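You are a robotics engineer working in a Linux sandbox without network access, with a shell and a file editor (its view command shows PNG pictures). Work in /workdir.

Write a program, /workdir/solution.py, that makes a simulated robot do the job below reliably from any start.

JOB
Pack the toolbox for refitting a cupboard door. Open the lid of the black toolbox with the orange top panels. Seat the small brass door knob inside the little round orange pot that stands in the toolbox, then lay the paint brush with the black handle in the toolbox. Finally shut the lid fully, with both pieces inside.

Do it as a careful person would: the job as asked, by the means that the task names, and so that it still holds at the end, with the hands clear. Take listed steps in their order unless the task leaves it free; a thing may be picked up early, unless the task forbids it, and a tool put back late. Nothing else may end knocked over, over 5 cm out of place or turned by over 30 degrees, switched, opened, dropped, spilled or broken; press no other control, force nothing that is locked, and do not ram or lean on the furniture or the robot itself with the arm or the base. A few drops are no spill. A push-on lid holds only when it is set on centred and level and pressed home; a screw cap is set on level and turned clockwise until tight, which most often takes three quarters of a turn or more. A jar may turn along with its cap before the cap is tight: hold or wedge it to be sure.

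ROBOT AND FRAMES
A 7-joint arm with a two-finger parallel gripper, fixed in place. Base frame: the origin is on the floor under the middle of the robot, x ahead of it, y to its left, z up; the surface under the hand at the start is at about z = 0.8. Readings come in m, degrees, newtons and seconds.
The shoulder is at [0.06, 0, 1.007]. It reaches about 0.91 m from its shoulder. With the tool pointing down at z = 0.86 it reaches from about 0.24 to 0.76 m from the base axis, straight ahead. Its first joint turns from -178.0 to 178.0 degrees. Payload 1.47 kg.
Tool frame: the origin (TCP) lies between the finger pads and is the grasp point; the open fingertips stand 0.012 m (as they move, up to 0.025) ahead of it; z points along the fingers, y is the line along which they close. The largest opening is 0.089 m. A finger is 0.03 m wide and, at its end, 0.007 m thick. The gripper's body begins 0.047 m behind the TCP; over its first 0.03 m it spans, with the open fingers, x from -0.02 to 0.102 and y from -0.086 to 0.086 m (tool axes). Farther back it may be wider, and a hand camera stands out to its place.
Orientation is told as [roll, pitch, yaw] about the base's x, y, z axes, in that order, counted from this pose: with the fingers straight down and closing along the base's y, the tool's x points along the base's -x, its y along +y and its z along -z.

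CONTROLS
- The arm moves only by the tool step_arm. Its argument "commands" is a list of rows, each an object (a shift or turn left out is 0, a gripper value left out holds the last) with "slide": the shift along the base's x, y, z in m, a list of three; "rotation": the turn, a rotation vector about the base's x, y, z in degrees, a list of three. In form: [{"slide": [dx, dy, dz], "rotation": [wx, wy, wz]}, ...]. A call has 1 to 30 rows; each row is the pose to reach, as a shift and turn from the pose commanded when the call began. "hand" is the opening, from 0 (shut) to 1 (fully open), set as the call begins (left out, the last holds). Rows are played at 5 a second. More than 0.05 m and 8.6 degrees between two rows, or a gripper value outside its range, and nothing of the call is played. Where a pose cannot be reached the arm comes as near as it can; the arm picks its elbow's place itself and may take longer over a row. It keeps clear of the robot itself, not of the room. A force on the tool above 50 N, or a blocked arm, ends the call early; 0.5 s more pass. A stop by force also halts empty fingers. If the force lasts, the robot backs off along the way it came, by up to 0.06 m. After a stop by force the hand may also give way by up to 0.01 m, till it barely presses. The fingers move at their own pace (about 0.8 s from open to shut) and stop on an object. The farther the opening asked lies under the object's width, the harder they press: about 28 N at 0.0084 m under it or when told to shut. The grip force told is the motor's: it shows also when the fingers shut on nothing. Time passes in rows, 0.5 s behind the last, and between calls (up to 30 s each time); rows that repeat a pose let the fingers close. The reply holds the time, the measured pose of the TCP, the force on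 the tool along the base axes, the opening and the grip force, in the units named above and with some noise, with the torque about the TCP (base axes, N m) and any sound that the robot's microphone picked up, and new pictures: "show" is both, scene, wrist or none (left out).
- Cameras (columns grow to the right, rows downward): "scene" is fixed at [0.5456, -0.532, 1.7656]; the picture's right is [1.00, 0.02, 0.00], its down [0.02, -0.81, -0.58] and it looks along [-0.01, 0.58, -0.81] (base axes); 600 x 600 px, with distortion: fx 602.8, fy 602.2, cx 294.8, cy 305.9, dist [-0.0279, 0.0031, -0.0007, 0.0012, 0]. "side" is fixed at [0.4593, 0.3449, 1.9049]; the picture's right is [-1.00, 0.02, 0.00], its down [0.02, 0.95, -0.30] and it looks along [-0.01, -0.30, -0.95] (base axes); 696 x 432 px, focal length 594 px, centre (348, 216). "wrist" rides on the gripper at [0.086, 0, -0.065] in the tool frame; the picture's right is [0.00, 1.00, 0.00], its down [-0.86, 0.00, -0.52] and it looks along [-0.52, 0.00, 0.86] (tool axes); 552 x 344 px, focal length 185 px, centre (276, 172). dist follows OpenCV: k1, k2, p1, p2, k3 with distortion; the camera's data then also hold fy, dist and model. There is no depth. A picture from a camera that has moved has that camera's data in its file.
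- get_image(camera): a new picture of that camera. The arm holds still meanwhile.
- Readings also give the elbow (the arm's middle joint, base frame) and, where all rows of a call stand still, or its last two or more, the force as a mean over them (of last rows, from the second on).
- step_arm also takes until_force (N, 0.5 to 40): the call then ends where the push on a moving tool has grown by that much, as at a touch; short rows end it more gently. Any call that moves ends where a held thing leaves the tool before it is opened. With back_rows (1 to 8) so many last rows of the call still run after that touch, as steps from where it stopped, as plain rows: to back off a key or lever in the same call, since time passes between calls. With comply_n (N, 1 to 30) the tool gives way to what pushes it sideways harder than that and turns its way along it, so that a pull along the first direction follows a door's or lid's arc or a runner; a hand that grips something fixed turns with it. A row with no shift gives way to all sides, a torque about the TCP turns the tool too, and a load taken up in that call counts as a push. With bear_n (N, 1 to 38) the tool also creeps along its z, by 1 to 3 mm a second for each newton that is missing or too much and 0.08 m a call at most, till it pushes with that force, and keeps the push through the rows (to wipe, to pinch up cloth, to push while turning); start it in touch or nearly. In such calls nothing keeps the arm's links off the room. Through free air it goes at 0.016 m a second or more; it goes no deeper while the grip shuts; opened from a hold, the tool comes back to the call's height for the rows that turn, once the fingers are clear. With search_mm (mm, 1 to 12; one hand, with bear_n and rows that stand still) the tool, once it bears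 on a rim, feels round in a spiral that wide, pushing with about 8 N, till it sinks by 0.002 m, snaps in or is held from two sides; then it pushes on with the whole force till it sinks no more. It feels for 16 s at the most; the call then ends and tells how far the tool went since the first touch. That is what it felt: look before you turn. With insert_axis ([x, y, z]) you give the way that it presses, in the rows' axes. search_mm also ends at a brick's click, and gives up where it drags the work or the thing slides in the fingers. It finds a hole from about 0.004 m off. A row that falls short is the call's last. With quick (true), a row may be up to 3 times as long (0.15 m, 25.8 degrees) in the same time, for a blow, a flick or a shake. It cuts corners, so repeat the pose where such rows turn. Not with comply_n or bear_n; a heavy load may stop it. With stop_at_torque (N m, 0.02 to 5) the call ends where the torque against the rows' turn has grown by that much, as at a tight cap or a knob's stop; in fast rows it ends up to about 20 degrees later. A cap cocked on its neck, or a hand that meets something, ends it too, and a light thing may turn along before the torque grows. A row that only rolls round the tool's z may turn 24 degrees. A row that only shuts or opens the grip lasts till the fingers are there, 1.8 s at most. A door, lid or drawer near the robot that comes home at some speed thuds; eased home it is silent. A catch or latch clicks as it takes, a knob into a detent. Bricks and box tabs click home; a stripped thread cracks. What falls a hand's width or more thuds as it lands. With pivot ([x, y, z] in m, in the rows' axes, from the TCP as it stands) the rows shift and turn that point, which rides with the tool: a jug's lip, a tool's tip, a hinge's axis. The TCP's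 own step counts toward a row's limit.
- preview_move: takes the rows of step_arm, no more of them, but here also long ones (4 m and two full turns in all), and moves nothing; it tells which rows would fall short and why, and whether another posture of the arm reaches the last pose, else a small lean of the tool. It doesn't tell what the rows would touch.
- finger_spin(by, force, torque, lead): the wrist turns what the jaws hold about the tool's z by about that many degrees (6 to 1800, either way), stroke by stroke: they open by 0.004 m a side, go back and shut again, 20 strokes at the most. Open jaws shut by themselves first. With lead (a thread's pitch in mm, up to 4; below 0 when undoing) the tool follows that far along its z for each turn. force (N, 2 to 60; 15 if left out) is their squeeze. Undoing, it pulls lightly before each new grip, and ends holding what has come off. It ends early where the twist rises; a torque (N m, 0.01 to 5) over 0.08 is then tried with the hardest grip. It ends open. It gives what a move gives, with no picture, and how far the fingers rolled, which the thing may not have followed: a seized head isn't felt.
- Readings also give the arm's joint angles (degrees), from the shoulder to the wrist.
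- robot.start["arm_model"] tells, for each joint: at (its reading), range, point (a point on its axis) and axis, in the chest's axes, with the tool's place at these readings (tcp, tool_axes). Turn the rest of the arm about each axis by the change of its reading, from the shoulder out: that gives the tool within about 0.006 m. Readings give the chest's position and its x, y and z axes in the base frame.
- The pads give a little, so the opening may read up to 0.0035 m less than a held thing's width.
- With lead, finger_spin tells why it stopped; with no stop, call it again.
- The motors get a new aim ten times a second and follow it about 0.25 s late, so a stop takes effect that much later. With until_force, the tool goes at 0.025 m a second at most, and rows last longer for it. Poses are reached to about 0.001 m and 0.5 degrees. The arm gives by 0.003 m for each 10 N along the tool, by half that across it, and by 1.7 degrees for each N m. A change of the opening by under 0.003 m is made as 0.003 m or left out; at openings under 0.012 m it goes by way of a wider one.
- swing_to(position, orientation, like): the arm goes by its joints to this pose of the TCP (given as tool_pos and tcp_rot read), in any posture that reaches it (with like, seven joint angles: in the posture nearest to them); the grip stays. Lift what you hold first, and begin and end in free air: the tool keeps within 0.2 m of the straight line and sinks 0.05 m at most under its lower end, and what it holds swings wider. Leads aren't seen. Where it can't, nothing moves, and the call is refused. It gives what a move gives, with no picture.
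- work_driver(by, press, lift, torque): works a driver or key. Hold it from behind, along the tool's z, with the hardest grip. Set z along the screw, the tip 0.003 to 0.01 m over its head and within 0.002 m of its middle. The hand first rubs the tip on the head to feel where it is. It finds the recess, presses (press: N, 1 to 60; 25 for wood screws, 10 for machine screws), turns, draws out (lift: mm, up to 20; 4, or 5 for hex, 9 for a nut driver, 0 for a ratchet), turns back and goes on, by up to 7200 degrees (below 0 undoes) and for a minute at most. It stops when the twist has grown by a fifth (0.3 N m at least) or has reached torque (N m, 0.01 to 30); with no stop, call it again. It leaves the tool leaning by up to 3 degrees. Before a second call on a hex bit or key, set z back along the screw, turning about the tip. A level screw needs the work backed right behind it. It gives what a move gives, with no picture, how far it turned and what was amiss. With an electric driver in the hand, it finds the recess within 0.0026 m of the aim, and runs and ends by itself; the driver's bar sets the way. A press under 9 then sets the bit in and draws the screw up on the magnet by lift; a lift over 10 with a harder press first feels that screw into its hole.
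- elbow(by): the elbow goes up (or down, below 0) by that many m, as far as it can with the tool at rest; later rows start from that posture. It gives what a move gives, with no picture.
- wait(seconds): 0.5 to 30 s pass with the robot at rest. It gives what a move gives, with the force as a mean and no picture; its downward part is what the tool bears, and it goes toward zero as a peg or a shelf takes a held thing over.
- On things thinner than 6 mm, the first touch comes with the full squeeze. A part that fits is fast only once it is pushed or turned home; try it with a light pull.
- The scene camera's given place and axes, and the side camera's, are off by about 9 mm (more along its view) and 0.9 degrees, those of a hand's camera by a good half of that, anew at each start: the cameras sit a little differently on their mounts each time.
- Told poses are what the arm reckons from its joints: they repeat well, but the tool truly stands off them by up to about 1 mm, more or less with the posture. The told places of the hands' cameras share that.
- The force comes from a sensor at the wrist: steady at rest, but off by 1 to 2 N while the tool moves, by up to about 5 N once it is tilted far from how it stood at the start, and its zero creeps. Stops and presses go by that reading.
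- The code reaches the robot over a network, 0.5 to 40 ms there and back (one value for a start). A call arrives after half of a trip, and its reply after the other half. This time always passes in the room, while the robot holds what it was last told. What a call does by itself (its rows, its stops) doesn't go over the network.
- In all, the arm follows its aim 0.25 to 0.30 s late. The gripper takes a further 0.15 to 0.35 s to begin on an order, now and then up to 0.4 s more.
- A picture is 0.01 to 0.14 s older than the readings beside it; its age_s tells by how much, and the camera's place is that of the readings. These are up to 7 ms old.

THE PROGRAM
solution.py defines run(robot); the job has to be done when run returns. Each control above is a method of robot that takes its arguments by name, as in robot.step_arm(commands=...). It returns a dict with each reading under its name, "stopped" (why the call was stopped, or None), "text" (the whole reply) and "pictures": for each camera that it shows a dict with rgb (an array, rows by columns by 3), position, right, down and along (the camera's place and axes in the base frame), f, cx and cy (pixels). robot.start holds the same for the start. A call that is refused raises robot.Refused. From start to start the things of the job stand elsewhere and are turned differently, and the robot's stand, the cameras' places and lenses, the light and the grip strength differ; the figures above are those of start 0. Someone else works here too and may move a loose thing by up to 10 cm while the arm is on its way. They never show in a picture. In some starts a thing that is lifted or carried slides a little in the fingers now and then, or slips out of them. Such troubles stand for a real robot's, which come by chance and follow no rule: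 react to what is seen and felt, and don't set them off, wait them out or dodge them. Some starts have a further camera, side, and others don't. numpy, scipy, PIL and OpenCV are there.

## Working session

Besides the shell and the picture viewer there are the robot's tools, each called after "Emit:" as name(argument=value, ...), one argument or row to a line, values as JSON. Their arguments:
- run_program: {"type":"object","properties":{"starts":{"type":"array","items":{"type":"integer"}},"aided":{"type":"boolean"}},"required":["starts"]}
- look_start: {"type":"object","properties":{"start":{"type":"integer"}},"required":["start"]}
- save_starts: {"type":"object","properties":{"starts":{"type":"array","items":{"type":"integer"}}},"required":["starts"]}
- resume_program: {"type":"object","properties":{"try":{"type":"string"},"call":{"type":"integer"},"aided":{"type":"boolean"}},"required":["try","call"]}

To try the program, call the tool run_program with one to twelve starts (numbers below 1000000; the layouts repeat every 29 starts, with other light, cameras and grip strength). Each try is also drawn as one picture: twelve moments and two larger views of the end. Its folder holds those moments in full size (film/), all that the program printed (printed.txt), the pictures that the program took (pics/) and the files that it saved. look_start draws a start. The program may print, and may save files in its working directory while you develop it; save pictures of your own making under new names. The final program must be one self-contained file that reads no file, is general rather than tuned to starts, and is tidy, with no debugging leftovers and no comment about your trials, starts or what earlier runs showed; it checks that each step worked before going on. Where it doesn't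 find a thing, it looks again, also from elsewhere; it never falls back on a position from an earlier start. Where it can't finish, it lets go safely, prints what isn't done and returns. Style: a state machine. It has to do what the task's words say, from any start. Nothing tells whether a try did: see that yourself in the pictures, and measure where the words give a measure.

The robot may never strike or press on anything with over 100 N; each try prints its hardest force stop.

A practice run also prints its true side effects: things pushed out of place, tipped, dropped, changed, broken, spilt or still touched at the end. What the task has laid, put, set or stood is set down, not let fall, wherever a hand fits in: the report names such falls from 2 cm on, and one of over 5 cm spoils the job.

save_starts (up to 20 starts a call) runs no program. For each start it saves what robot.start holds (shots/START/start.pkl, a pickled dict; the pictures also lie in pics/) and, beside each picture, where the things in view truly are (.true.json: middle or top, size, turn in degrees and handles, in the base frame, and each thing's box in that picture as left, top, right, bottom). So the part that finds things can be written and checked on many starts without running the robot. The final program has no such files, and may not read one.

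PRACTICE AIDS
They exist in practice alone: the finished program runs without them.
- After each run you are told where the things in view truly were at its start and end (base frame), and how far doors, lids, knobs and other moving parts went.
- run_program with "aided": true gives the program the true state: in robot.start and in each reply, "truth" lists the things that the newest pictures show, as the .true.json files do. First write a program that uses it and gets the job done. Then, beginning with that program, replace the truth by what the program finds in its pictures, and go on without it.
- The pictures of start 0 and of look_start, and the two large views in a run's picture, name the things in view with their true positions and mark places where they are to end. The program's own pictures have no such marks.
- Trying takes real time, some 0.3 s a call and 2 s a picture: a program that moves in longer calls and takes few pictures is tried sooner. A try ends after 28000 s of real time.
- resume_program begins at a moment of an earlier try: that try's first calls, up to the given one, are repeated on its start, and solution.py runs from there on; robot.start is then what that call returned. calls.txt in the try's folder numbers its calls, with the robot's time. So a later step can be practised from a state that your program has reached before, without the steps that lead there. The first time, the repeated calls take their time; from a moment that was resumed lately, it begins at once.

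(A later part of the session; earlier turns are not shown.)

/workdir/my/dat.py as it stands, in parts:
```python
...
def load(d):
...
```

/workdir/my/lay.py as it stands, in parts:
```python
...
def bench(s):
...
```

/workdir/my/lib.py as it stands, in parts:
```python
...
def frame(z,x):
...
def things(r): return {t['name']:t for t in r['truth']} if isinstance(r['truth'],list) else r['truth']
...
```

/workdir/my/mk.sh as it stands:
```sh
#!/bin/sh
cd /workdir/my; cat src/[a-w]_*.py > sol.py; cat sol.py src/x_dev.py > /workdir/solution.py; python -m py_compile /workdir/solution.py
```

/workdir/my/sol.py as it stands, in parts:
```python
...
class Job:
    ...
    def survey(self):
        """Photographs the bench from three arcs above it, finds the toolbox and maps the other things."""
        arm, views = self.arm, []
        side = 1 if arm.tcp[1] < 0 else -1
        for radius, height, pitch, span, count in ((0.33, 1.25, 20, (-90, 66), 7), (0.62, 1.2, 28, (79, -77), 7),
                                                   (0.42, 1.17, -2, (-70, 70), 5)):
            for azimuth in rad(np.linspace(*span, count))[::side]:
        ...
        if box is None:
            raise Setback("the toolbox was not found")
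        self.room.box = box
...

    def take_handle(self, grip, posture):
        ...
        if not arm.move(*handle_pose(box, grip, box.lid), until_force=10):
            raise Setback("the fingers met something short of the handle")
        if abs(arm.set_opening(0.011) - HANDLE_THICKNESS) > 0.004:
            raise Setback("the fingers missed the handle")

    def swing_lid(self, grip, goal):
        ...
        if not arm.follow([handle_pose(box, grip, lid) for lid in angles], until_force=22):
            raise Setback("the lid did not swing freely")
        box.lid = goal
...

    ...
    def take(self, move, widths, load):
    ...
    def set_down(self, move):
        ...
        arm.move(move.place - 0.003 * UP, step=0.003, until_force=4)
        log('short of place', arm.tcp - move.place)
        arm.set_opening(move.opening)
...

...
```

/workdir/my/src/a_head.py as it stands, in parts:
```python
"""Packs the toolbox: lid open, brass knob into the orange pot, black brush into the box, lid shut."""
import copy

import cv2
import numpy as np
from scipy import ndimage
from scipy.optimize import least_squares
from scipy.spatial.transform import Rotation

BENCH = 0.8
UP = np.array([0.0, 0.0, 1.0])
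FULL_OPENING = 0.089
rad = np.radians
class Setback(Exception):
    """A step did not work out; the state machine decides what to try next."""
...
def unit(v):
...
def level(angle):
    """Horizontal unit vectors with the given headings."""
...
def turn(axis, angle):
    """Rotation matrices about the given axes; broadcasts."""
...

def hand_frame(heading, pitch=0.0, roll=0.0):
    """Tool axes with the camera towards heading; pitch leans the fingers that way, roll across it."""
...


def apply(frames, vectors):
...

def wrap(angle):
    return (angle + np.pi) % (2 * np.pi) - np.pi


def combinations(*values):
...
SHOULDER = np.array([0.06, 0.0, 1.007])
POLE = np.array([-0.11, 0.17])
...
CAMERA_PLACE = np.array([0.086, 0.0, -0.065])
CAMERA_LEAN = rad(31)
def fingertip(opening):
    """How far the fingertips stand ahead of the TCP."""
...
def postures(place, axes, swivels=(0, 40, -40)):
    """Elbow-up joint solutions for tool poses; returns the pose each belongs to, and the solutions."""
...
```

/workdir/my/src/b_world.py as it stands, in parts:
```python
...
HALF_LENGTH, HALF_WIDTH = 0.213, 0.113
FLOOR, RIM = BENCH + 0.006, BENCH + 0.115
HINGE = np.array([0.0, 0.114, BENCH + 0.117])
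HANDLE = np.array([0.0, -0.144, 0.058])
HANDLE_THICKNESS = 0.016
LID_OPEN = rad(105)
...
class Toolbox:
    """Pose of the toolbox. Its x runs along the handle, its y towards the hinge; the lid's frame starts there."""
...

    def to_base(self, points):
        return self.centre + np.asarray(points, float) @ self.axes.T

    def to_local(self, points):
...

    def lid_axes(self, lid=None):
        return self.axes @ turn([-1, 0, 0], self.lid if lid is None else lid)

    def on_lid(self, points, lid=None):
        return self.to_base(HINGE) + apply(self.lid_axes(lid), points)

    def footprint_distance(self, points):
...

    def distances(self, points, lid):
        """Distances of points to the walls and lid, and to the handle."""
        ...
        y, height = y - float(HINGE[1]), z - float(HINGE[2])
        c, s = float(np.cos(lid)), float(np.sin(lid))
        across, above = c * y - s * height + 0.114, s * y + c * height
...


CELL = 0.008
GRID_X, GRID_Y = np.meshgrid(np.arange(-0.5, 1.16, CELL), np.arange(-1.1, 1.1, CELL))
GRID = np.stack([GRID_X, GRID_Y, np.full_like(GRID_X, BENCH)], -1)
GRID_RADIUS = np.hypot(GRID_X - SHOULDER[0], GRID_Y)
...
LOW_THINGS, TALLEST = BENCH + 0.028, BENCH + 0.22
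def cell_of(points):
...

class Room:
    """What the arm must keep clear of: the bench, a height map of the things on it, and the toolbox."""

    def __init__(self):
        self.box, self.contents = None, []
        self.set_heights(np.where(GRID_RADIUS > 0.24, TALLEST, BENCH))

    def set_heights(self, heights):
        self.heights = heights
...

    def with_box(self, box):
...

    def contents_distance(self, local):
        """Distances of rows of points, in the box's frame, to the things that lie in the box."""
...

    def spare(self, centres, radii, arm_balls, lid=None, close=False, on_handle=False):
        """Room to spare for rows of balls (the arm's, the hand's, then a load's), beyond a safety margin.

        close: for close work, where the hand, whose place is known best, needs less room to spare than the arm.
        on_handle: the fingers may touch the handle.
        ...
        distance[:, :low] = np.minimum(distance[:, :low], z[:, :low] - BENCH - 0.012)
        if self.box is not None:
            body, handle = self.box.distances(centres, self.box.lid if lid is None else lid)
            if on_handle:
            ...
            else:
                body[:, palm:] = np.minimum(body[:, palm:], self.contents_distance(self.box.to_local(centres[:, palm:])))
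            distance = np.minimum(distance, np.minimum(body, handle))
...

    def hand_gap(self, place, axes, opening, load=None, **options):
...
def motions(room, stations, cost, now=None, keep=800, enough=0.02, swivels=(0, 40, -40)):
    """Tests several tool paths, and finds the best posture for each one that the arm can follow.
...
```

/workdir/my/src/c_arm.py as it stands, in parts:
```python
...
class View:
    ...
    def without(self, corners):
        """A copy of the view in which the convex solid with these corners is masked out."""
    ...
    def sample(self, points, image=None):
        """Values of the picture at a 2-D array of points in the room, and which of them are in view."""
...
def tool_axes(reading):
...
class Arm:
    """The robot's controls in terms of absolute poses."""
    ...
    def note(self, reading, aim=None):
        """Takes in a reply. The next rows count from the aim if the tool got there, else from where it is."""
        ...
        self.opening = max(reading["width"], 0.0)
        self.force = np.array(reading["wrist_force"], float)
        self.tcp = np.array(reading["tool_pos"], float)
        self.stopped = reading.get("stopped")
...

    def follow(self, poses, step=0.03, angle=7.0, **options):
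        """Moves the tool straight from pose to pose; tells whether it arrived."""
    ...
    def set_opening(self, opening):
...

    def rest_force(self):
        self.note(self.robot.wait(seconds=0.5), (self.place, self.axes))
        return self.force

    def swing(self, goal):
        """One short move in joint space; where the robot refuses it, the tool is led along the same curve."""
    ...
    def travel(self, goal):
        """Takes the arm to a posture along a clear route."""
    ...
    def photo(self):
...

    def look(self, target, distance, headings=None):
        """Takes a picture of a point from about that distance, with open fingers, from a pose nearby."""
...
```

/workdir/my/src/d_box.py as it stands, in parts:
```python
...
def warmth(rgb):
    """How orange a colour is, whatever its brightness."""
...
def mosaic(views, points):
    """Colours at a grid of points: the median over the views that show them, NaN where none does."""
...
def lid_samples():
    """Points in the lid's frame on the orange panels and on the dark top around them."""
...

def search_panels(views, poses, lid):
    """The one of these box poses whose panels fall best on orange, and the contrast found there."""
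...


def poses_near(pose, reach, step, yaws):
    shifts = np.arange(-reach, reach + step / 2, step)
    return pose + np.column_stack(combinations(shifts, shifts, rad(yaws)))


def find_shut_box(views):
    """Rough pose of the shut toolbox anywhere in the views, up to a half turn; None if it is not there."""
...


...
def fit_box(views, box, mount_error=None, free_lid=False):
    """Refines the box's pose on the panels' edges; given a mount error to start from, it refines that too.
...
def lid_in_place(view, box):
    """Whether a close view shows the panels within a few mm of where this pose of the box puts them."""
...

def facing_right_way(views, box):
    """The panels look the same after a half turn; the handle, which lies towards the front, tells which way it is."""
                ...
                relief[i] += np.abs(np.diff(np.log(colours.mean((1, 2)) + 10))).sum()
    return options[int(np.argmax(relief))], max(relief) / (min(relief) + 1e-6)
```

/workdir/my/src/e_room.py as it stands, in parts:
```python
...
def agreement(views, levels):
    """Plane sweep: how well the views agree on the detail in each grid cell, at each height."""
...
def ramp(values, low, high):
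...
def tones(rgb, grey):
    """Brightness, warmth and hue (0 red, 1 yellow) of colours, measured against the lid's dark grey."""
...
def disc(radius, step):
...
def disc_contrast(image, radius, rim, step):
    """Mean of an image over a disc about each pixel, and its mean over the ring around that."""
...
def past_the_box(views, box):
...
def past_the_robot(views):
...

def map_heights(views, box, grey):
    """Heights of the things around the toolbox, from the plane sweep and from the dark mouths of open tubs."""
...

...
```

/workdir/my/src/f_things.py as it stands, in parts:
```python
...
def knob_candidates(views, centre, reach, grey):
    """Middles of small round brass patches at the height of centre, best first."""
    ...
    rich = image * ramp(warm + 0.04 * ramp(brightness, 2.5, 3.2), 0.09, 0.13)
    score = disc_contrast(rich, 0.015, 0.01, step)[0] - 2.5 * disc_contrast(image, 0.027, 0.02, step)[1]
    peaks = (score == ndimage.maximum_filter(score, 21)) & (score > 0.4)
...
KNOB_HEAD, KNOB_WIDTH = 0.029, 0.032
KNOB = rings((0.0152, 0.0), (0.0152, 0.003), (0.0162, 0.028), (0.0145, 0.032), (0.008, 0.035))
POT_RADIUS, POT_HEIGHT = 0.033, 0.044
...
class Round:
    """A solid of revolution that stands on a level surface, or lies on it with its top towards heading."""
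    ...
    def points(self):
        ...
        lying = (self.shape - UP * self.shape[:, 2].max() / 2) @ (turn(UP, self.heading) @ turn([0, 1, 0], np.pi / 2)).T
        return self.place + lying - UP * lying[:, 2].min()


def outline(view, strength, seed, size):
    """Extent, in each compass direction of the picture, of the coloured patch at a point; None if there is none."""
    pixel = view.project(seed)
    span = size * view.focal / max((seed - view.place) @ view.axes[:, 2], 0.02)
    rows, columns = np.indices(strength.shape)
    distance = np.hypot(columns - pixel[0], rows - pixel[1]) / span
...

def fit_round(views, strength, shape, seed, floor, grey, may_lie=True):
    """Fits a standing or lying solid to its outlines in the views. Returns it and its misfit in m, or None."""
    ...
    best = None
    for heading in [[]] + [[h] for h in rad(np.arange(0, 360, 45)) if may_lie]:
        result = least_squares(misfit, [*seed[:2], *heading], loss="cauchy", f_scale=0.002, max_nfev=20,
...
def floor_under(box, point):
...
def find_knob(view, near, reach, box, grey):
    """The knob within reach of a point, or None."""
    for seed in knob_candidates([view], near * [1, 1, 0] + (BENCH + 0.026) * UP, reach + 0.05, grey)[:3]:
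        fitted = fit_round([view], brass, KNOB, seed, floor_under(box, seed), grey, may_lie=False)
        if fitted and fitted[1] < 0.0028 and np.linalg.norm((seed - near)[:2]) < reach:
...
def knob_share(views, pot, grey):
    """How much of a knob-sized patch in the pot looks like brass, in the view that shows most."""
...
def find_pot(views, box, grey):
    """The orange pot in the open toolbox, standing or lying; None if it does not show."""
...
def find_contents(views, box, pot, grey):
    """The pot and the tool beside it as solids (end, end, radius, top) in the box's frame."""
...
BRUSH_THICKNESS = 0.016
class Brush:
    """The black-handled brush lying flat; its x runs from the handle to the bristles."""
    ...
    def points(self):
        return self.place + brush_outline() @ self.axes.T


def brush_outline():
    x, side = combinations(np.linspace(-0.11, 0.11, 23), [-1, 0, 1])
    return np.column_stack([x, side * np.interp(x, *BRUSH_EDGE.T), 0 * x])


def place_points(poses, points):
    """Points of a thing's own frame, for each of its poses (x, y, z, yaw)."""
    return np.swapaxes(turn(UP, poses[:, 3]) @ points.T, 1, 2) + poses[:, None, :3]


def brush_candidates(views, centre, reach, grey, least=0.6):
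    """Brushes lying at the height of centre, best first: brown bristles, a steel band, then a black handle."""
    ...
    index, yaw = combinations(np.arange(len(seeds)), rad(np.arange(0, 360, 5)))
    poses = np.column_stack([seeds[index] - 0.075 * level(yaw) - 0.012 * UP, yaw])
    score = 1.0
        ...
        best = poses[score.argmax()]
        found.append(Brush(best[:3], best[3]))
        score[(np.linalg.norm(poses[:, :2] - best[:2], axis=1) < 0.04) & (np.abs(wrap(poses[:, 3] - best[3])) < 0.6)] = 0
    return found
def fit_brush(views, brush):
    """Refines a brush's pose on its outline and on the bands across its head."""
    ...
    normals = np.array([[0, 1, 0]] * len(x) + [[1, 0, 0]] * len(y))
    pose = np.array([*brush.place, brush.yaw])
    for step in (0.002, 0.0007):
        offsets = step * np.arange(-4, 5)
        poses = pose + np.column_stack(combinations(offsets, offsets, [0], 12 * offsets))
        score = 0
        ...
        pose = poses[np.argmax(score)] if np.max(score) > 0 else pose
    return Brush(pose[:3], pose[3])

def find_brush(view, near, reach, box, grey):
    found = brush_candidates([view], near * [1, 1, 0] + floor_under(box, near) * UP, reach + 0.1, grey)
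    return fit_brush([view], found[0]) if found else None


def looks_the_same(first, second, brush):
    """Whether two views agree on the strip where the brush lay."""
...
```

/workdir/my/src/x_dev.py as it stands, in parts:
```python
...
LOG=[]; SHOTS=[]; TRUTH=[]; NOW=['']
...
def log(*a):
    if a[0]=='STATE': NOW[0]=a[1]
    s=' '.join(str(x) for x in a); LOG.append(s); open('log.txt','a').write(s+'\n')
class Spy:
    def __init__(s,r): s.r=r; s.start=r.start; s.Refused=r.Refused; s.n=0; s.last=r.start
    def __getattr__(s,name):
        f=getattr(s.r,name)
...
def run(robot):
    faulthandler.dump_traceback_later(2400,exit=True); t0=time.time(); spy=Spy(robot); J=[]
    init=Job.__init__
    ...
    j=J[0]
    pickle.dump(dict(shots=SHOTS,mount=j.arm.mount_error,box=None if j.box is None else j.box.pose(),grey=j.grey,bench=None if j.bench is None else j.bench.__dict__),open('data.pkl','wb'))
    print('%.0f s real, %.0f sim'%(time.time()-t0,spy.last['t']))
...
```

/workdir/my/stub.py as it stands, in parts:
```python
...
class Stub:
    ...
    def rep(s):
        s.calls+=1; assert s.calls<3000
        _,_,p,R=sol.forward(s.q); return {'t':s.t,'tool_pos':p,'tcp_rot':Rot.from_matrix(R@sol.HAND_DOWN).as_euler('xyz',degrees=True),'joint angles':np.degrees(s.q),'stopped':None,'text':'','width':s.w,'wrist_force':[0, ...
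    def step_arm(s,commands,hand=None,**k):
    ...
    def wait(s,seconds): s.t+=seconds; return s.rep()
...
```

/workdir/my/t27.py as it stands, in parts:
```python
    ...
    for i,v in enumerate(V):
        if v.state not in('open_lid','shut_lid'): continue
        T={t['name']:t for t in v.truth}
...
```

View /workdir/my/v.png

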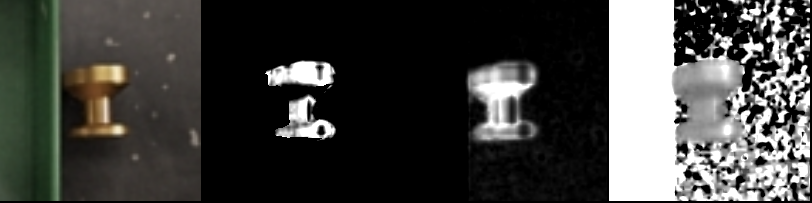

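```bash
cd /workdir/my; cp -r src src_v1; python - <<'EOF'
import re
def sub(f,a,b,n=1):
    s=open('src/'+f).read(); assert s.count(a)>=1,(f,a); open('src/'+f,'w').write(s.replace(a,b) if n==0 else s.replace(a,b,n))
# head
sub('a_head.py','import copy\n','import copy\nfrom collections import Counter\n')
sub('a_head.py','from scipy import ndimage\n','from scipy import ndimage, sparse\n')
sub('a_head.py','from scipy.spatial.transform','from scipy.sparse.csgraph import dijkstra\nfrom scipy.spatial.transform')
# world
sub('b_world.py','''    def to_base(self, points):''','''    def with_lid(self, lid):
        return Toolbox(*self.pose(), lid)

    def to_base(self, points):''')
sub('b_world.py','''    def lid_axes(self, lid=None):
        return self.axes @ turn([-1, 0, 0], self.lid if lid is None else lid)

    def on_lid(self, points, lid=None):
        return self.to_base(HINGE) + apply(self.lid_axes(lid), points)
''','''    def lid_axes(self):
        return self.axes @ turn([-1, 0, 0], self.lid)

    def on_lid(self, points):
        return self.to_base(HINGE) + apply(self.lid_axes(), points)
''')
sub('b_world.py','def distances(self, points, lid):','def distances(self, points):')
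sub('b_world.py','float(np.cos(lid)), float(np.sin(lid))','float(np.cos(self.lid)), float(np.sin(self.lid))')
sub('b_world.py','''    """What the arm must keep clear of: the bench, a height map of the things on it, and the toolbox."""

    def __init__(self):
        self.box, self.contents = None, []''','''    """What the arm must keep clear of: the bench, a height map of the things on it, and the toolbox.

    The pot and the box's other contents are kept in the box's frame.
    """

    def __init__(self):
        self.box, self.pot, self.contents = None, None, []''')
sub('b_world.py','''    def contents_distance(self, local):''','''    def without(self, points, reach):
        """A copy of the room with nothing mapped within reach of these points."""
        room = copy.copy(self)
        room.set_heights(np.where(distance_map(points) < reach, BENCH, self.heights))
        return room

    def contents_distance(self, local):''')
sub('b_world.py','''class Room:''','''def distance_map(points, busy=False):
    """Distance of each grid cell from these points and from the busy cells."""
    busy = np.zeros(GRID_X.shape, bool) | busy
    busy[cell_of(points)] = True
    return ndimage.distance_transform_edt(~busy) * CELL


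def read_map(image, points):
    cells = (points - GRID[0, 0]) / CELL
    return ndimage.map_coordinates(image, [cells[..., 1], cells[..., 0]], order=1, mode="nearest")


class Room:''')
sub('b_world.py','arm_balls, lid=None, close=False','arm_balls, box=None, close=False')
sub('b_world.py','''        close: for close work''','''        box: the toolbox as it will then stand, if not as it does now.
        close: for close work''')
sub('b_world.py','''        if self.box is not None:
            body, handle = self.box.distances(centres, self.box.lid if lid is None else lid)''','''        box = box or self.box
        if box is not None:
            body, handle = box.distances(centres)''')
sub('b_world.py','self.contents_distance(self.box.to_local(centres[:, palm:]))','self.contents_distance(box.to_local(centres[:, palm:]))')
# arm
s=open('src/c_arm.py').read(); i=s.index('    def look(self')
open('src/c_arm.py','w').write(s[:i]+'''    def look(self, target, distance, headings=range(0, 360, 30), surface=np.eye(3)):
        """Takes a picture of a point from about that distance, with open fingers.

        surface holds the axes of the face to look down on; the headings, in degrees, count from its x.
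        """
        heading, pitch, roll, scale = combinations(rad(headings), rad([-30, -15, 0, 15, 30, 45]), rad([0, -20, 20]), [1, 1.3])
        sight = surface @ hand_frame(heading, pitch, roll)
        axes = sight @ turn([0, 1, 0], CAMERA_LEAN - rad(15))
        camera = target - distance * scale[:, None] * sight[..., 2]
        cost = 3 * (1 + sight[..., 2] @ surface[:, 2]) + scale
        rays = np.linspace(0.1, 1, 25)[:, None, None] * (camera - target)
        cost += 3 * ((self.room.box.distances(target + rays)[0] < 0.02) & (rays @ surface[:, 2] > 0.05)).any(0)
        stations = [(camera - apply(axes, CAMERA_PLACE), axes, {"opening": FULL_OPENING, "load": self.load})]
        found = motions(self.room, stations, cost, self.q, enough=0.05, swivels=(0,))
        if not found:
            raise Setback("no pose to look from")
        self.travel(found[0][1][0])
        if self.load is None and self.opening < FULL_OPENING - 0.005:
            self.set_opening(FULL_OPENING)
        return self.photo()
''')
sub('c_arm.py','''        self.force = np.array(reading["wrist_force"], float)
''','')
sub('c_arm.py','''    def rest_force(self):
        self.note(self.robot.wait(seconds=0.5), (self.place, self.axes))
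        return self.force

''','')
# box
sub('d_box.py','''def poses_near(pose, reach, step, yaws):
    shifts = np.arange(-reach, reach + step / 2, step)
    return pose + np.column_stack(combinations(shifts, shifts, rad(yaws)))


''','')
s=open('src/d_box.py').read(); i=s.index('def search_panels'); j=s.index('def find_shut_box')
open('src/d_box.py','w').write(s[:i]+'''def search_panels(views, box):
    """Rough pose of the toolbox near this one, where its panels fall best on orange; None if they do not show."""
    shifts = np.arange(-0.12, 0.121, 0.008)
    poses = box.pose() + np.column_stack(combinations(shifts, shifts, rad(np.arange(-30, 31, 3))))
    means = []
    for samples in lid_samples():
        points = place_points(poses, box.to_local(box.on_lid(samples)))
        total, count = 0.0, 4.0
        for view in views:
            values, seen = view.sample(points, np.minimum(warmth(view.rgb), 0.25))
            total, count = total + (values * seen).sum(1), count + seen.sum(1)
        means.append(total / count)
    contrast = means[0] - means[1]
    return Toolbox(*poses[contrast.argmax()], box.lid) if contrast.max() > 0.08 else None


'''+s[j:])
sub('a_head.py','''def wrap(angle):''','''def place_points(poses, points):
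    """Points of a thing's own frame, for each of its poses (x, y, yaw)."""
    return np.swapaxes(turn(UP, poses[:, 2]) @ points.T, 1, 2) + (poses * [1, 1, 0])[:, None]


def wrap(angle):''')
# room
s=open('src/e_room.py').read(); i=s.index('def map_heights')
open('src/e_room.py','w').write(s[:i]+'''def map_heights(views, box, knob, grey):
    """Heights of the things around the toolbox, from the plane sweep and from the dark mouths of open tubs."""
    levels = np.arange(BENCH - 3 * CELL, TALLEST + 3 * CELL, CELL)
    scores = agreement(past_the_robot(views), levels)
    peaks = (scores > 0.15) & (scores > 0.8 * scores.max(0))
    labels, count = ndimage.label(peaks)
    mass = ndimage.sum(scores - 0.15, labels, np.arange(count + 1))
    found = (peaks & (mass[labels] > 2.0)).any(0) & (scores.argmax(0) < len(levels) - 2)
    heights = np.where(found, levels[scores.argmax(0)], BENCH).clip(BENCH)
    tops = GRID + (heights - BENCH)[..., None] * UP
    heights[sum(view.sample(tops)[1].astype(int) for view in past_the_box(views, box)) < 2] = BENCH
    if knob is not None:
        heights[distance_map(knob.place) < 0.028] = BENCH
    labels, _ = ndimage.label(ndimage.binary_dilation(heights > LOW_THINGS))
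    heights[(np.bincount(labels.ravel())[labels] < 28) & (heights > LOW_THINGS)] = BENCH
    tall = ndimage.binary_closing(heights > BENCH + 0.17, disc(0.09, CELL))
    heights[tall] = np.maximum(heights[tall], BENCH + 0.2)

    brightness = tones(mosaic(views, GRID + 0.085 * UP), grey)[0]
    inside, around = disc_contrast((brightness > 0.05) & (brightness < 0.4), 0.07, 0.03, CELL)
    score = inside - around
    if score.max() > 0.5:
        heights[distance_map(GRID.reshape(-1, 3)[score.argmax()]) < 0.08] = BENCH + 0.088
    heights[(box.footprint_distance(GRID) < 0.012) | (GRID_RADIUS < 0.15)] = BENCH
    seen = sum(view.sample(GRID + 0.1 * UP)[1].astype(int) for view in views)
    return np.where((seen < 2) & (GRID_RADIUS > 0.24), TALLEST, heights)


class Bench:
    """Plan of the bench top: how far each grid cell lies inside its edge, where it is bare, and where things lie."""

    def __init__(self, views, box, heights, grey):
        views, from_box = past_the_box(views, box), box.footprint_distance(GRID)
        dark, seen = 0, 0
        for view in views:
            colours, visible = view.sample(GRID)
            brightness, warm, _ = tones(colours, grey)
            dark = dark + (visible & (brightness < 1.8) & (np.abs(warm) < 0.03))
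            seen = seen + visible
        flat = heights < BENCH + 0.02
        self.bare = (seen >= 2) & (dark > 0.6 * seen) & flat
        labels, _ = ndimage.label(ndimage.binary_opening(self.bare & (dark > 0.75 * seen), disc(0.02, CELL)))
        beside = labels[(from_box < 0.08) & (GRID_RADIUS > 0.25) & (labels > 0)]
        top = np.isin(labels, beside) & (GRID_RADIUS > 0.25) | (from_box < -0.08)
        area = np.zeros(top.shape, "u1")
        cv2.fillConvexPoly(area, cv2.convexHull(np.argwhere(top)[:, ::-1].astype("i4")), 1)
        self.depth = ndimage.distance_transform_edt(area) * CELL

        brightness, warm, _ = tones(mosaic(views, GRID + 0.004 * UP), grey)
        white = (brightness > 2) & (warm - 0.02 * brightness < np.where(self.depth > 0.024, -0.01, -0.04))
        paper = ndimage.binary_opening(white, np.ones((2, 2)))
        coloured = (warm > 0.07) & ndimage.binary_dilation(area, disc(0.016, CELL))
        tall = ndimage.binary_fill_holes(ndimage.binary_closing(heights > LOW_THINGS))
        stand = (GRID_RADIUS < 0.14) | (np.linalg.norm(GRID[..., :2] - POLE, axis=-1) < 0.06)
        self.busy = (paper | coloured | ndimage.binary_opening(tall, np.ones((4, 4))) | stand) & (from_box > 0)

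    def clearance(self, things):
        """Distance of each grid cell from whatever stands or lies on the bench, the toolbox aside."""
        return distance_map(np.vstack([SHOULDER] + [thing.points() for thing in things]), self.busy) - CELL / 2
''')
# things
sub('f_things.py','''    score = disc_contrast(rich, 0.015''','''    rich = np.maximum(rich, 0.85 * cv2.morphologyEx(rich, cv2.MORPH_CLOSE, disc(0.01, step).astype("u1")))
    score = disc_contrast(rich, 0.015''')
sub('f_things.py','''        return self.place + lying - UP * lying[:, 2].min()
''','''        return self.place + lying - UP * lying[:, 2].min()

    def moved(self, place, spin):
        return Round(self.shape, place, None if self.upright else self.heading + spin)

    def balls(self):
        return np.append(self.place + 0.017 * UP, 0.024)[None]
''')
sub('f_things.py','def fit_round(views, strength, shape, seed, floor, grey, may_lie=True):','def fit_round(views, strength, shape, seed, floor, grey):')
sub('f_things.py','[[h] for h in rad(np.arange(0, 360, 45)) if may_lie]','[[h] for h in rad(np.arange(0, 360, 45))]')
sub('f_things.py','''near * [1, 1, 0] + (BENCH + 0.026) * UP, reach + 0.05, grey)[:3]:
        fitted = fit_round([view], brass, KNOB, seed, floor_under(box, seed), grey, may_lie=False)''','''near * [1, 1, 0] + (BENCH + 0.024) * UP, reach + 0.05, grey)[:3]:
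        fitted = fit_round([view], brass, KNOB, seed, floor_under(box, seed), grey)''')
sub('f_things.py','''        return self.place + brush_outline() @ self.axes.T
''','''        return self.place + brush_outline() @ self.axes.T

    def moved(self, place, spin):
        return Brush(place, self.yaw + spin)

    def balls(self):
        x = np.linspace(-0.1, 0.1, 9)
        centres = self.place + x[:, None] * self.axes[:, 0] + BRUSH_THICKNESS / 2 * UP
        return np.column_stack([centres, np.where(x < 0, 0.014, 0.026)])
''')
sub('f_things.py','''def place_points(poses, points):
    """Points of a thing's own frame, for each of its poses (x, y, z, yaw)."""
    return np.swapaxes(turn(UP, poses[:, 3]) @ points.T, 1, 2) + poses[:, None, :3]


''','')
sub('f_things.py','poses = np.column_stack([seeds[index] - 0.075 * level(yaw) - 0.012 * UP, yaw])','poses = np.column_stack([(seeds[index] - 0.075 * level(yaw))[:, :2], yaw])')
sub('f_things.py','found.append(Brush(best[:3], best[3]))','found.append(Brush([best[0], best[1], centre[2]], best[2]))')
sub('f_things.py','poses[:, 3] - best[3]','poses[:, 2] - best[2]')
sub('f_things.py','''    pose = np.array([*brush.place, brush.yaw])''','''    marks[:, 2] += brush.place[2]
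    pose = np.array([*brush.place[:2], brush.yaw])''')
sub('f_things.py','combinations(offsets, offsets, [0], 12 * offsets)','combinations(offsets, offsets, 12 * offsets)')
sub('f_things.py','return Brush(pose[:3], pose[3])','return Brush([pose[0], pose[1], brush.place[2]], pose[2])')
sub('f_things.py','''reach + 0.1, grey)
    return fit_brush([view], found[0]) if found else None
''','''reach + 0.1, grey, 0.45)
    return fit_brush([view], found[0]) if found else None


def brush_in_box(views, box, grey):
    """The brush if it lies within the walls of the open toolbox, where it may well be in shadow; else None."""
    for brush in brush_candidates(views, box.to_base([0, 0, FLOOR]), 0.22, grey, 0.2):
        if box.footprint_distance(brush.points()).max() < 0:
            return brush
    return None
''')
EOF
cat > src/h_plan.py <<'EOF'


# ---------------------------------------------------------------- ways to work the lid

HANDLE_OPENING = 0.027
HANDLE_DEPTH = fingertip(HANDLE_THICKNESS) - 0.010
STAND_OFF = 0.035
LEANS = rad([-30, -15, 0, 15, 30, 42, 54, 64])


def handle_pose(box, grip, back=0.0):
    """Tool pose on the handle. grip: shift along the bar, side of the camera, lean along the bar, and the lean
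    across it with the lid shut and open; between those the bar rolls in the fingers."""
    shift, side, along, shut, opened = grip
    axes = box.lid_axes() @ turn([1, 0, 0], shut + (opened - shut) * box.lid / LID_OPEN) @ hand_frame(side, along)
    bar = box.on_lid(HANDLE + np.multiply.outer(shift, [1, 0, 0]))
    return bar - (HANDLE_DEPTH + back) * axes[..., 2], axes


def handle_station(box, grips, back=0.0, opening=HANDLE_OPENING):
    return (*handle_pose(box, grips, back), {"opening": opening, "box": box, "close": True, "on_handle": True})


def plan_swing(room, now=None):
    """The grip for swinging the lid by its handle, and the postures before it with the lid open and shut; or None."""
    grips = np.array(combinations([0, -0.025, 0.025], [0, np.pi], LEANS, rad([-45, -25, 0, 25, 45]),
                                  rad([-20, 0, 20, 35, 45, 54])))
    shift, _, along, shut, opened = grips
    cost = 6 * np.abs(shift) + 0.5 * along ** 2 + 0.3 * (shut ** 2 + opened ** 2) + 0.25 * np.abs(opened - shut)
    stations = [handle_station(room.box.with_lid(LID_OPEN), grips, back) for back in (0, STAND_OFF, 0)]
    stations += [handle_station(room.box.with_lid(lid), grips, 0, HANDLE_THICKNESS) for lid in rad([85, 65, 45, 22])]
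    stations += [handle_station(room.box.with_lid(0.0), grips, back) for back in (0, STAND_OFF)]
    found = motions(room, stations, cost, now, swivels=(0, 35, -35, 70, -70))
    return (grips[:, found[0][0]], found[0][1][1], found[0][1][-1]) if found else None


# ---------------------------------------------------------------- ways to slide the toolbox

SLIDE_STEP = np.array([0.016, 0.016, rad(5)])
SLIDE_SCALE = np.array([1.0, 1.0, 0.24])
TWIST = rad(18)


def awkwardness(poses):
    """How far box poses lie, in degrees, outside those that let the arm reach round the lid and all of the floor.

    The lid must not open straight away from the robot, nor stand straight between it and the box.
    """
    offset = poses[:, :2] - SHOULDER[:2]
    distance = np.linalg.norm(offset, axis=1)
    hinge = np.degrees(np.abs(wrap(poses[:, 2] + np.pi / 2 - np.arctan2(offset[:, 1], offset[:, 0]))))
    least = np.interp(distance, [0.35, 0.5, 0.6, 0.7, 0.8], [30, 52, 66, 76, 90])
    most = np.interp(distance, [0.5, 0.6, 0.75, 0.8], [170, 138, 128, 115])
    return np.maximum(np.maximum(least - hinge, hinge - most), 0) + 300 * np.maximum(np.abs(distance - 0.54) - 0.2, 0)


def slide_tree(box, clearance, depth):
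    """Poses that the box can be slid to without touching anything or leaving the bench.

    Returns a lattice of poses, the cost of getting to each, and the pose that each is best reached from.
    """
    index = np.indices((29, 29, 53)).reshape(3, -1).T
    poses, start = box.pose() + (index - [14, 14, 26]) * SLIDE_STEP, len(index) // 2
    x, y = combinations(np.linspace(-1, 1, 29), np.linspace(-1, 1, 17))
    edge = np.column_stack([x * HALF_LENGTH, y * HALF_WIDTH, 0 * x])[np.maximum(np.abs(x), np.abs(y)) == 1]
    gap, support = read_map(clearance, place_points(poses, edge)).min(1), read_map(depth, poses * [1, 1, 0])
    free = (gap > min(0.006, gap[start] - 0.002)) & (support > min(0.08, support[start] - 0.002))
    toll = 1 + 3 * ramp(gap, 0.03, 0.0) ** 2
    links = []
    for step in np.indices((3, 3, 3)).reshape(3, -1).T[:13] - 1:
        a = np.flatnonzero(free & ((index + step >= 0) & (index + step <= index[-1])).all(1))
        b = a + step @ [29 * 53, 53, 1]
        length = np.linalg.norm(step * SLIDE_STEP * SLIDE_SCALE) * (toll[a] + toll[b]) / 2
        links.append(np.column_stack([length, a, b])[free[b]])
    length, a, b = np.vstack(links).T
    graph = sparse.csr_matrix((length, (a.astype(int), b.astype(int))), shape=(len(index),) * 2)
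    cost, parents = dijkstra(graph, directed=False, indices=start, return_predecessors=True)
    return poses, cost + 0.03 * toll, parents


def slide_courses(box, clearance, depth):
    """Yields courses (rows of poses) that take the box to where it is easier to work at, the most promising first."""
    poses, cost, parents = slide_tree(box, clearance, depth)
    cost, tried = cost + 0.02 * awkwardness(poses), box.pose()
    for _ in range(30):
        cost[np.linalg.norm((poses - tried) * SLIDE_SCALE, axis=1) < 0.03] = np.inf
        chain = [cost.argmin()]
        if np.isinf(cost[chain[0]]):
            return
        while parents[chain[-1]] >= 0:
            chain.append(parents[chain[-1]])
        course, tried = poses[chain[::-1]], poses[chain[0]]
        course[1:-1] = (course[:-2] + 2 * course[1:-1] + course[2:]) / 4
        yield course


def plan_drag(room, course, now):
    """The grip and first posture for leading the shut box along a course by its handle, or None."""
    grips = np.array(combinations([0.0], [0, np.pi], LEANS, rad([0, -15, 15, -30, 30, -45, 45]), [0.0]))
    cost = grips[2] ** 2 + 2 * grips[3] ** 2
    ahead = course + np.outer(np.sign(np.gradient(course[:, 2]).round(2)), [0, 0, TWIST])
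    stations = [handle_station(Toolbox(*course[0]), grips, back) for back in (STAND_OFF, 0)]
    stations += [handle_station(Toolbox(*pose), grips, 0, HANDLE_THICKNESS) for pose in ahead[1:]]
    stations += [handle_station(Toolbox(*course[-1]), grips, back) for back in (0, STAND_OFF)]
    found = motions(room, stations, cost, now, swivels=(0, 35, -35, 70, -70))
    return (grips[:, found[0][0]], found[0][1][0]) if found else None


# ---------------------------------------------------------------- ways to pick and place

PITCHES = rad([-42, -30, -20, -10, 0, 10, 20, 30, 42, 54, 64])


class Move:
    """A planned reach: the tool's pose at the thing, the place above it, and the arm's posture there."""

    def __init__(self, stations, index, track, cost, **details):
        self.place, self.axes = (part[index] for part in stations[0][:2])
        self.above, self.opening = stations[-1][0][index], stations[0][2]["opening"]
        self.posture, self.cost = track[-1], cost
        self.__dict__.update({name: values[index] for name, values in details.items()})

    def resembles(self, other):
        return np.linalg.norm(self.place - other.place) < 0.02 and np.trace(self.axes.T @ other.axes) > 2.6


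def reaches(room, place, axes, opening, lift, cost, now, **details):
    """The straight reaches down to these tool poses that the arm can make, cheapest first."""
    arguments = {"opening": opening, "close": True}
    stations = [(place + share * lift, axes, arguments) for share in (0, 0.45, 1)]
    return [Move(stations, *found, **details) for found in motions(room, stations, cost, now) if np.isfinite(found[2])]


def tip_drop(axes, opening):
    """How far the lowest corner of the fingertips lies below their middle."""
    return 0.015 * np.abs(axes[..., 2, 0]) + (opening / 2 + 0.007) * np.abs(axes[..., 2, 1])


def pick_lift(floor, axes):
    return 0.14 * UP if floor > BENCH else 0.09 * unit(1.5 * UP - axes[..., 2])


def mismatch_cost(places, pitch, weight):
    """Cost of the best of these ways to set a thing down, for each pitch of the hand that it is picked with."""
    costs, pitches = np.array([(np.inf, 0)] + [(move.cost, move.pitch) for move in places]).T
    change = pitches - pitch[:, None]
    return np.where(np.abs(change) < rad(35), costs + weight * change ** 2, np.inf).min(1)


class Piece:
    """One of the things to pack: where it was last seen, and how far it has got."""

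    def __init__(self):
        self.thing, self.near = None, np.array([0.55, 0.0, BENCH])
        self.stowed = self.abandoned = False
        self.fetches = self.parkings = 0
        self.failed = []

    def untried(self, moves):
        """The moves, with those that are like one that failed put last."""
        return sorted(moves, key=lambda move: move.cost + 2 * sum(map(move.resembles, self.failed)))

    def plan_pick(self, room, places=None, now=None):
        """The best way to take the piece, or None; given places, it has to suit one of them.

        Where a mapped thing stands too close, the fingers may feel their way down beside it.
        """
        moves = self.picks(room, self.thing, places, now)
        if not moves and read_map(distance_map(SHOULDER, room.heights > LOW_THINGS), self.thing.points()).min() < 0.03:
            moves = self.picks(room.without(self.thing.points(), 0.025), self.thing, places, now)
            for move in moves:
                move.cost -= 60 * min(room.hand_gap(move.place[None], move.axes[None], move.opening, close=True)[0], 0)
        return self.untried(moves)[0] if moves else None

    def plan_parking(self, room, bench, clearance, grasp, now):
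        """A way to put the held piece on a bare part of the bench where it is easy to take with the lid open."""
        opened = room.with_box(room.box.with_lid(LID_OPEN))
        clearance = np.minimum(clearance, room.box.footprint_distance(GRID) - 0.015)
        spots = GRID[::3, ::3][(bench.bare & (bench.depth > 0.04) & (np.abs(GRID_RADIUS - 0.55) < 0.25))[::3, ::3]]
        index, spin = combinations(np.arange(len(spots)), rad(np.arange(0, 360, 20)))
        poses = np.column_stack([spots[index, :2], spin])
        points = place_points(poses, self.thing.points()[::2] - self.thing.place)
        gap = np.minimum(read_map(clearance, points), read_map(bench.depth, points) - 0.015).min(1)
        poses, gap = poses[gap > 0.012], gap[gap > 0.012]
        place = place_points(poses, (grasp.place - self.thing.place + (BENCH + 0.001) * UP)[None])[:, 0]
        axes = turn(UP, poses[:, 2]) @ grasp.axes
        cost = (ramp(gap, 0.05, 0.0) + 2 * ramp(opened.box.distances(place + 0.2 * UP)[0], 0.22, 0.0)
                + 8 * np.maximum(np.abs(np.linalg.norm((place - SHOULDER)[:, :2], axis=1) - 0.5) - 0.12, 0)
                + np.linalg.norm(place - grasp.place, axis=1))
        moves = reaches(room, place, axes, grasp.opening, pick_lift(BENCH, axes), cost, now, pose=poses)
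        places, chosen = self.places(opened), []
        for move in self.untried(moves):
            if len(chosen) < 12 and not any(map(move.resembles, chosen)):
                move.thing = self.thing.moved([*move.pose[:2], BENCH], move.pose[2])
                move.cost += min([pick.cost for pick in self.picks(opened, move.thing, places, None)] + [9])
                chosen.append(move)
        return self.untried(chosen)[0] if chosen else None


class KnobPiece(Piece):
    name, widths, slack = "the knob", (0.024, 0.049), 0.008
    find = staticmethod(find_knob)

    def recheck(self, first, second, box, grey):
        """How far the knob lies off its place in a second view; None if it has gone."""
        seen = find_knob(second, self.thing.place, 0.03, box, grey)
        shift = None if seen is None else (seen.place - self.thing.place) * [1, 1, 0]
        return shift if seen is not None and np.linalg.norm(shift) < 0.012 else None

    def picks(self, room, knob, places, now):
        heading, pitch, roll, aside = combinations(rad(np.arange(0, 360, 15)), PITCHES, rad([0, -15, 15]), [0, -0.009, 0.009])
        axes = hand_frame(heading, pitch, roll)
        cost = 0.5 * pitch ** 2 + 0.3 * np.maximum(-pitch, 0) + 12 * roll ** 2 + 120 * np.abs(aside)
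        if knob.upright:
            height, opening = KNOB_HEAD - 0.005 * bool(self.failed), 0.056
        else:
            height, opening = KNOB_WIDTH / 2, 0.06
            cost += 0.4 * np.cos(heading - knob.heading) ** 2 + np.sin(2 * (heading - knob.heading)) ** 2
        depth = np.minimum((height - 0.002 - tip_drop(axes, KNOB_WIDTH)) / -axes[:, 2, 2], 0.007)
        point = knob.place + height * UP + aside[:, None] * level(heading)
        place = point - (fingertip(KNOB_WIDTH) - depth)[:, None] * axes[..., 2]
        if places is not None:
            cost += mismatch_cost(places, pitch, 2.0)
        return reaches(room, place, axes, opening, pick_lift(knob.place[2], axes), cost, now, pitch=pitch)

    def places(self, room, grasp=None, now=None):
        """Ways to hold the knob in the pot's mouth. As long as the pot has not been seen, either end of the box will do."""
        ends = [-0.6 * HALF_LENGTH, 0.6 * HALF_LENGTH] if room.pot is None else [room.pot.place[0]]
        x, heading, pitch, roll = combinations(ends, room.box.yaw + rad(np.arange(0, 360, 15)), PITCHES, rad([0, -10, 10, -20, 20]))
        pot = room.box.to_base(np.column_stack([x, 0 * x + (0 if room.pot is None else room.pot.place[1]), 0 * x + FLOOR]))
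        axes, tip = hand_frame(heading, pitch, roll), fingertip(KNOB_WIDTH)
        middle = apply(axes, 0.004 * UP if grasp is None else grasp.load[0, :3] * [1, 0, 1] - tip * UP)
        tips = pot - middle * [1, 1, 0] + (POT_HEIGHT + 0.002 + tip_drop(axes, KNOB_WIDTH + 0.006))[:, None] * UP
        cost = 1.5 * pitch ** 2 + 5 * roll ** 2 + (0 if grasp is None else 2 * (pitch - grasp.pitch) ** 2)
        return reaches(room, tips - tip * axes[..., 2], axes, KNOB_WIDTH + 0.006, 0.125 * UP, cost, now, pitch=pitch)


class BrushPiece(Piece):
    name, widths, slack = "the brush", (0.01, 0.027), 0.022
    find = staticmethod(find_brush)
    GRIPS = list(zip(*combinations([-0.035, -0.06, -0.085], [0, np.pi])))
    WIDTH, RELEASE = 0.021, 0.027

    def recheck(self, first, second, box, grey):
        return np.zeros(3) if looks_the_same(first, second, self.thing) else None

    def picks(self, room, brush, places, now):
        """Ways to take the brush by its handle; a grip is a place along the brush and the side of the camera."""
        grip, pitch, roll = combinations(range(len(self.GRIPS)), PITCHES, rad([0, -8, 8, -16, 16, -24, 24, -32, 32]))
        along, side = np.array(self.GRIPS)[grip].T
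        axes = hand_frame(brush.yaw + side, pitch, roll)
        depth = (BRUSH_THICKNESS / 2 - 0.001 - tip_drop(axes, self.RELEASE)) / -axes[:, 2, 2]
        point = brush.place + along[:, None] * brush.axes[:, 0] + BRUSH_THICKNESS / 2 * UP
        place = point - (fingertip(self.WIDTH) - depth)[:, None] * axes[..., 2]
        cost = 0.8 * pitch ** 2 + 8 * roll ** 2 + 8 * (along.max() - along)
        for i in range(len(self.GRIPS) if places is not None else 0):
            cost[grip == i] += mismatch_cost([move for move in places if move.grip == i], pitch[grip == i], 8.0)
        return reaches(room, place, axes, 0.034, pick_lift(brush.place[2], axes), cost, now, grip=grip, pitch=pitch, depth=depth)

    def places(self, room, grasp=None, now=None):
        """Ways to lay the brush on the box's floor, as it is held or else with any grip."""
        if grasp is None:
            return [move for grip in range(len(self.GRIPS)) for move in self.lays(room, grip, PITCHES, 0.004, 0.0, now)]
        changes = rad([0, -10, 10, -20, 20, -34, 34])
        return self.lays(room, grasp.grip, grasp.pitch + changes, grasp.depth, 8 * changes ** 2, now)

    def lays(self, room, grip, pitches, depth, pitch_cost, now):
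        (along, side), (beds, spare) = self.GRIPS[grip], brush_beds(room)
        bed, which, roll = combinations(range(len(beds)), range(len(pitches)), rad([0, -7, 7, -14, 14, -21, 21]))
        yaw, pitch = room.box.yaw + beds[bed, 2], pitches[which]
        axes = hand_frame(yaw + side, pitch, roll)
        height = np.maximum(BRUSH_THICKNESS / 2 + 0.02 * np.abs(roll), tip_drop(axes, self.RELEASE) - depth * axes[:, 2, 2])
        point = room.box.to_base(beds[bed] * [1, 1, 0]) + along * level(yaw) + (FLOOR + height)[:, None] * UP
        place = point - (fingertip(self.WIDTH) - depth) * axes[..., 2]
        cost = (0.5 * pitches ** 2 + pitch_cost)[which] + 3 * roll ** 2 + 1.5 * ramp(spare[bed], 0.018, 0) ** 2
        return reaches(room, place, axes, self.RELEASE, 0.145 * UP, cost, now, pitch=pitch, grip=grip + 0 * bed, bed=beds[bed])


def brush_beds(room):
    """Poses in the box's frame where the brush lies free on the floor, and their room to spare."""
    beds = np.column_stack(combinations(np.arange(-0.075, 0.076, 0.025), np.arange(-0.064, 0.065, 0.004),
                                        rad(np.add.outer([0, 180], [0, -7, 7, -15, 15, -25, 25]))))
    points = place_points(beds, brush_outline() + (FLOOR + 0.015) * UP)
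    walls = np.minimum(0.188 - np.abs(points[..., 0]), 0.096 - np.abs(points[..., 1]))
    spare = np.minimum(walls, room.contents_distance(points)).min(1)
    return beds[spare > 0.005], spare[spare > 0.005]
EOF
cat > src/j_job.py <<'EOF'


# ---------------------------------------------------------------- the job

SURVEY_ARCS = ((0.33, 1.25, 20, (-90, 66), 7), (0.62, 1.2, 28, (79, -77), 7), (0.42, 1.17, -2, (-70, 70), 5))
MOST_VISITS = {"survey": 3, "shut_lid": 8, "return_box": 7, "stow": 12, "park": 8, "recover": 24}


class Job:
    """State machine for the job: each state is a method that returns the next one, and a setback leads to recover."""

    def __init__(self, robot):
        self.room = Room()
        self.arm = Arm(robot, self.room)
        self.knob, self.brush = KnobPiece(), BrushPiece()
        self.grey = self.bench = self.piece = self.grasp = self.way_out = self.slide = None
        self.inspected, self.trails, self.visits = False, [], Counter()

    @property
    def box(self):
        return self.room.box

    def pending(self):
        return [piece for piece in (self.knob, self.brush) if not piece.stowed and not piece.abandoned]

    def run(self):
        state = self.survey
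        while state is not None:
            name = state.__name__
            self.visits[name] += 1
            if self.visits[name] > MOST_VISITS.get(name, 60):
                state = self.finish
            log('STATE', state.__name__)
            try:
                state = state()
            except (Setback, self.arm.robot.Refused) as setback:
                print("%s: %s" % (name, setback))
                log('SETBACK', name, setback)
                state = self.recover

    def choose(self):
        """Picks the next state from how things stand."""
        self.piece = self.piece if self.grasp else next(iter(self.pending()), None)
        if self.grasp:
            return self.stow if self.box.lid else self.park
        if self.box.lid:
            return self.inspect if not self.inspected else self.fetch if self.piece else self.shut_lid
        return self.prepare if self.piece else self.return_box if self.trails else self.finish

    def recover(self):
        """Gets the hand clear after a setback, feels what it still holds, and has the toolbox looked at again."""
        arm = self.arm
        if self.grasp and arm.opening < self.piece.widths[0] / 2:
            self.piece.near, self.piece.thing = arm.tcp * [1, 1, 0] + BENCH * UP, None
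            self.grasp = arm.load = None
        self.back_out()
        self.inspected = False
        if self.bench is None:
            return self.survey
        return self.choose if self.grasp or self.box.lid else self.locate_box

    def finish(self):
        """Lets go of whatever is still held, and tells what is not done."""
        arm = self.arm
        if self.grasp:
            arm.move(arm.place * [1, 1, 0] + (BENCH + 0.03) * UP, until_force=4)
            arm.set_opening(self.grasp.opening)
            arm.move(arm.place + 0.13 * UP, until_force=10)
        undone = ["%s is not packed" % piece.name for piece in (self.knob, self.brush) if not piece.stowed]
        undone += ["the lid is not shut"] * bool(self.box and self.box.lid)
        undone += ["the toolbox is not back in its place"] * bool(self.trails)
        print("Not done: %s." % ", ".join(undone) if undone else "The toolbox is packed and shut.")

    # ------------------------------------------------------------ looking

    def survey(self):
        """Photographs the bench from three arcs above it, finds the toolbox and maps the other things."""
        arm, views = self.arm, []
        side, shift = (1 if arm.tcp[1] < 0 else -1), (0, 14, -14)[self.visits["survey"] - 1]
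        for radius, height, pitch, span, count in SURVEY_ARCS:
            for azimuth in rad(np.linspace(*span, count) + shift)[::side]:
                place = SHOULDER * [1, 1, 0] + radius * level(azimuth) + height * UP
                _, q = postures(place[None], hand_frame(azimuth, rad(pitch))[None], (0,))
                if len(q):
                    arm.travel(q[np.abs(q[:, 6]).argmin()])
                    views.append(arm.photo())
        box = find_shut_box(views)
        if box is not None:
            box, arm.mount_error = fit_box(views, box, arm.mount_error)
        if box is None:
            raise Setback("the toolbox was not found")
        self.room.box = box
        close = self.look_at_lid(box)
        fitted, arm.mount_error = fit_box(views + close, box, arm.mount_error)
        box = self.room.box = facing_right_way(views + close, fitted or box)
        self.grey = np.nanmedian(mosaic(views, box.on_lid(lid_samples()[1])[None])[0], 0)
        around, middle = past_the_box(views, box), np.array([0.3, 0, BENCH])
        for seed in knob_candidates(around, middle + 0.026 * UP, 0.9, self.grey)[:1]:
            self.knob.thing = Round(KNOB, seed - 0.026 * UP)
        self.brush.thing = next(iter(brush_candidates(around, middle, 0.9, self.grey)), None)
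        self.room.set_heights(map_heights(views, box, self.knob.thing, self.grey))
        self.bench = Bench(views, box, self.room.heights, self.grey)
        return self.choose

    def look_at_lid(self, box):
        return [self.arm.look(box.on_lid(HANDLE * [0, 0.8, 0.7]), 0.27, headings, box.lid_axes())
                for headings in ([90, -90, 60, -60, 120, -120], [35, -35, 145, -145, 0, 180])]

    def locate_box(self):
        """Measures where the toolbox stands and whether its lid is open or shut."""
        for lid in (self.box.lid, LID_OPEN - self.box.lid):
            views = self.look_at_lid(self.box.with_lid(lid))
            box = search_panels(views, self.box.with_lid(lid))
            box = box and fit_box(views, box, free_lid=True)[0]
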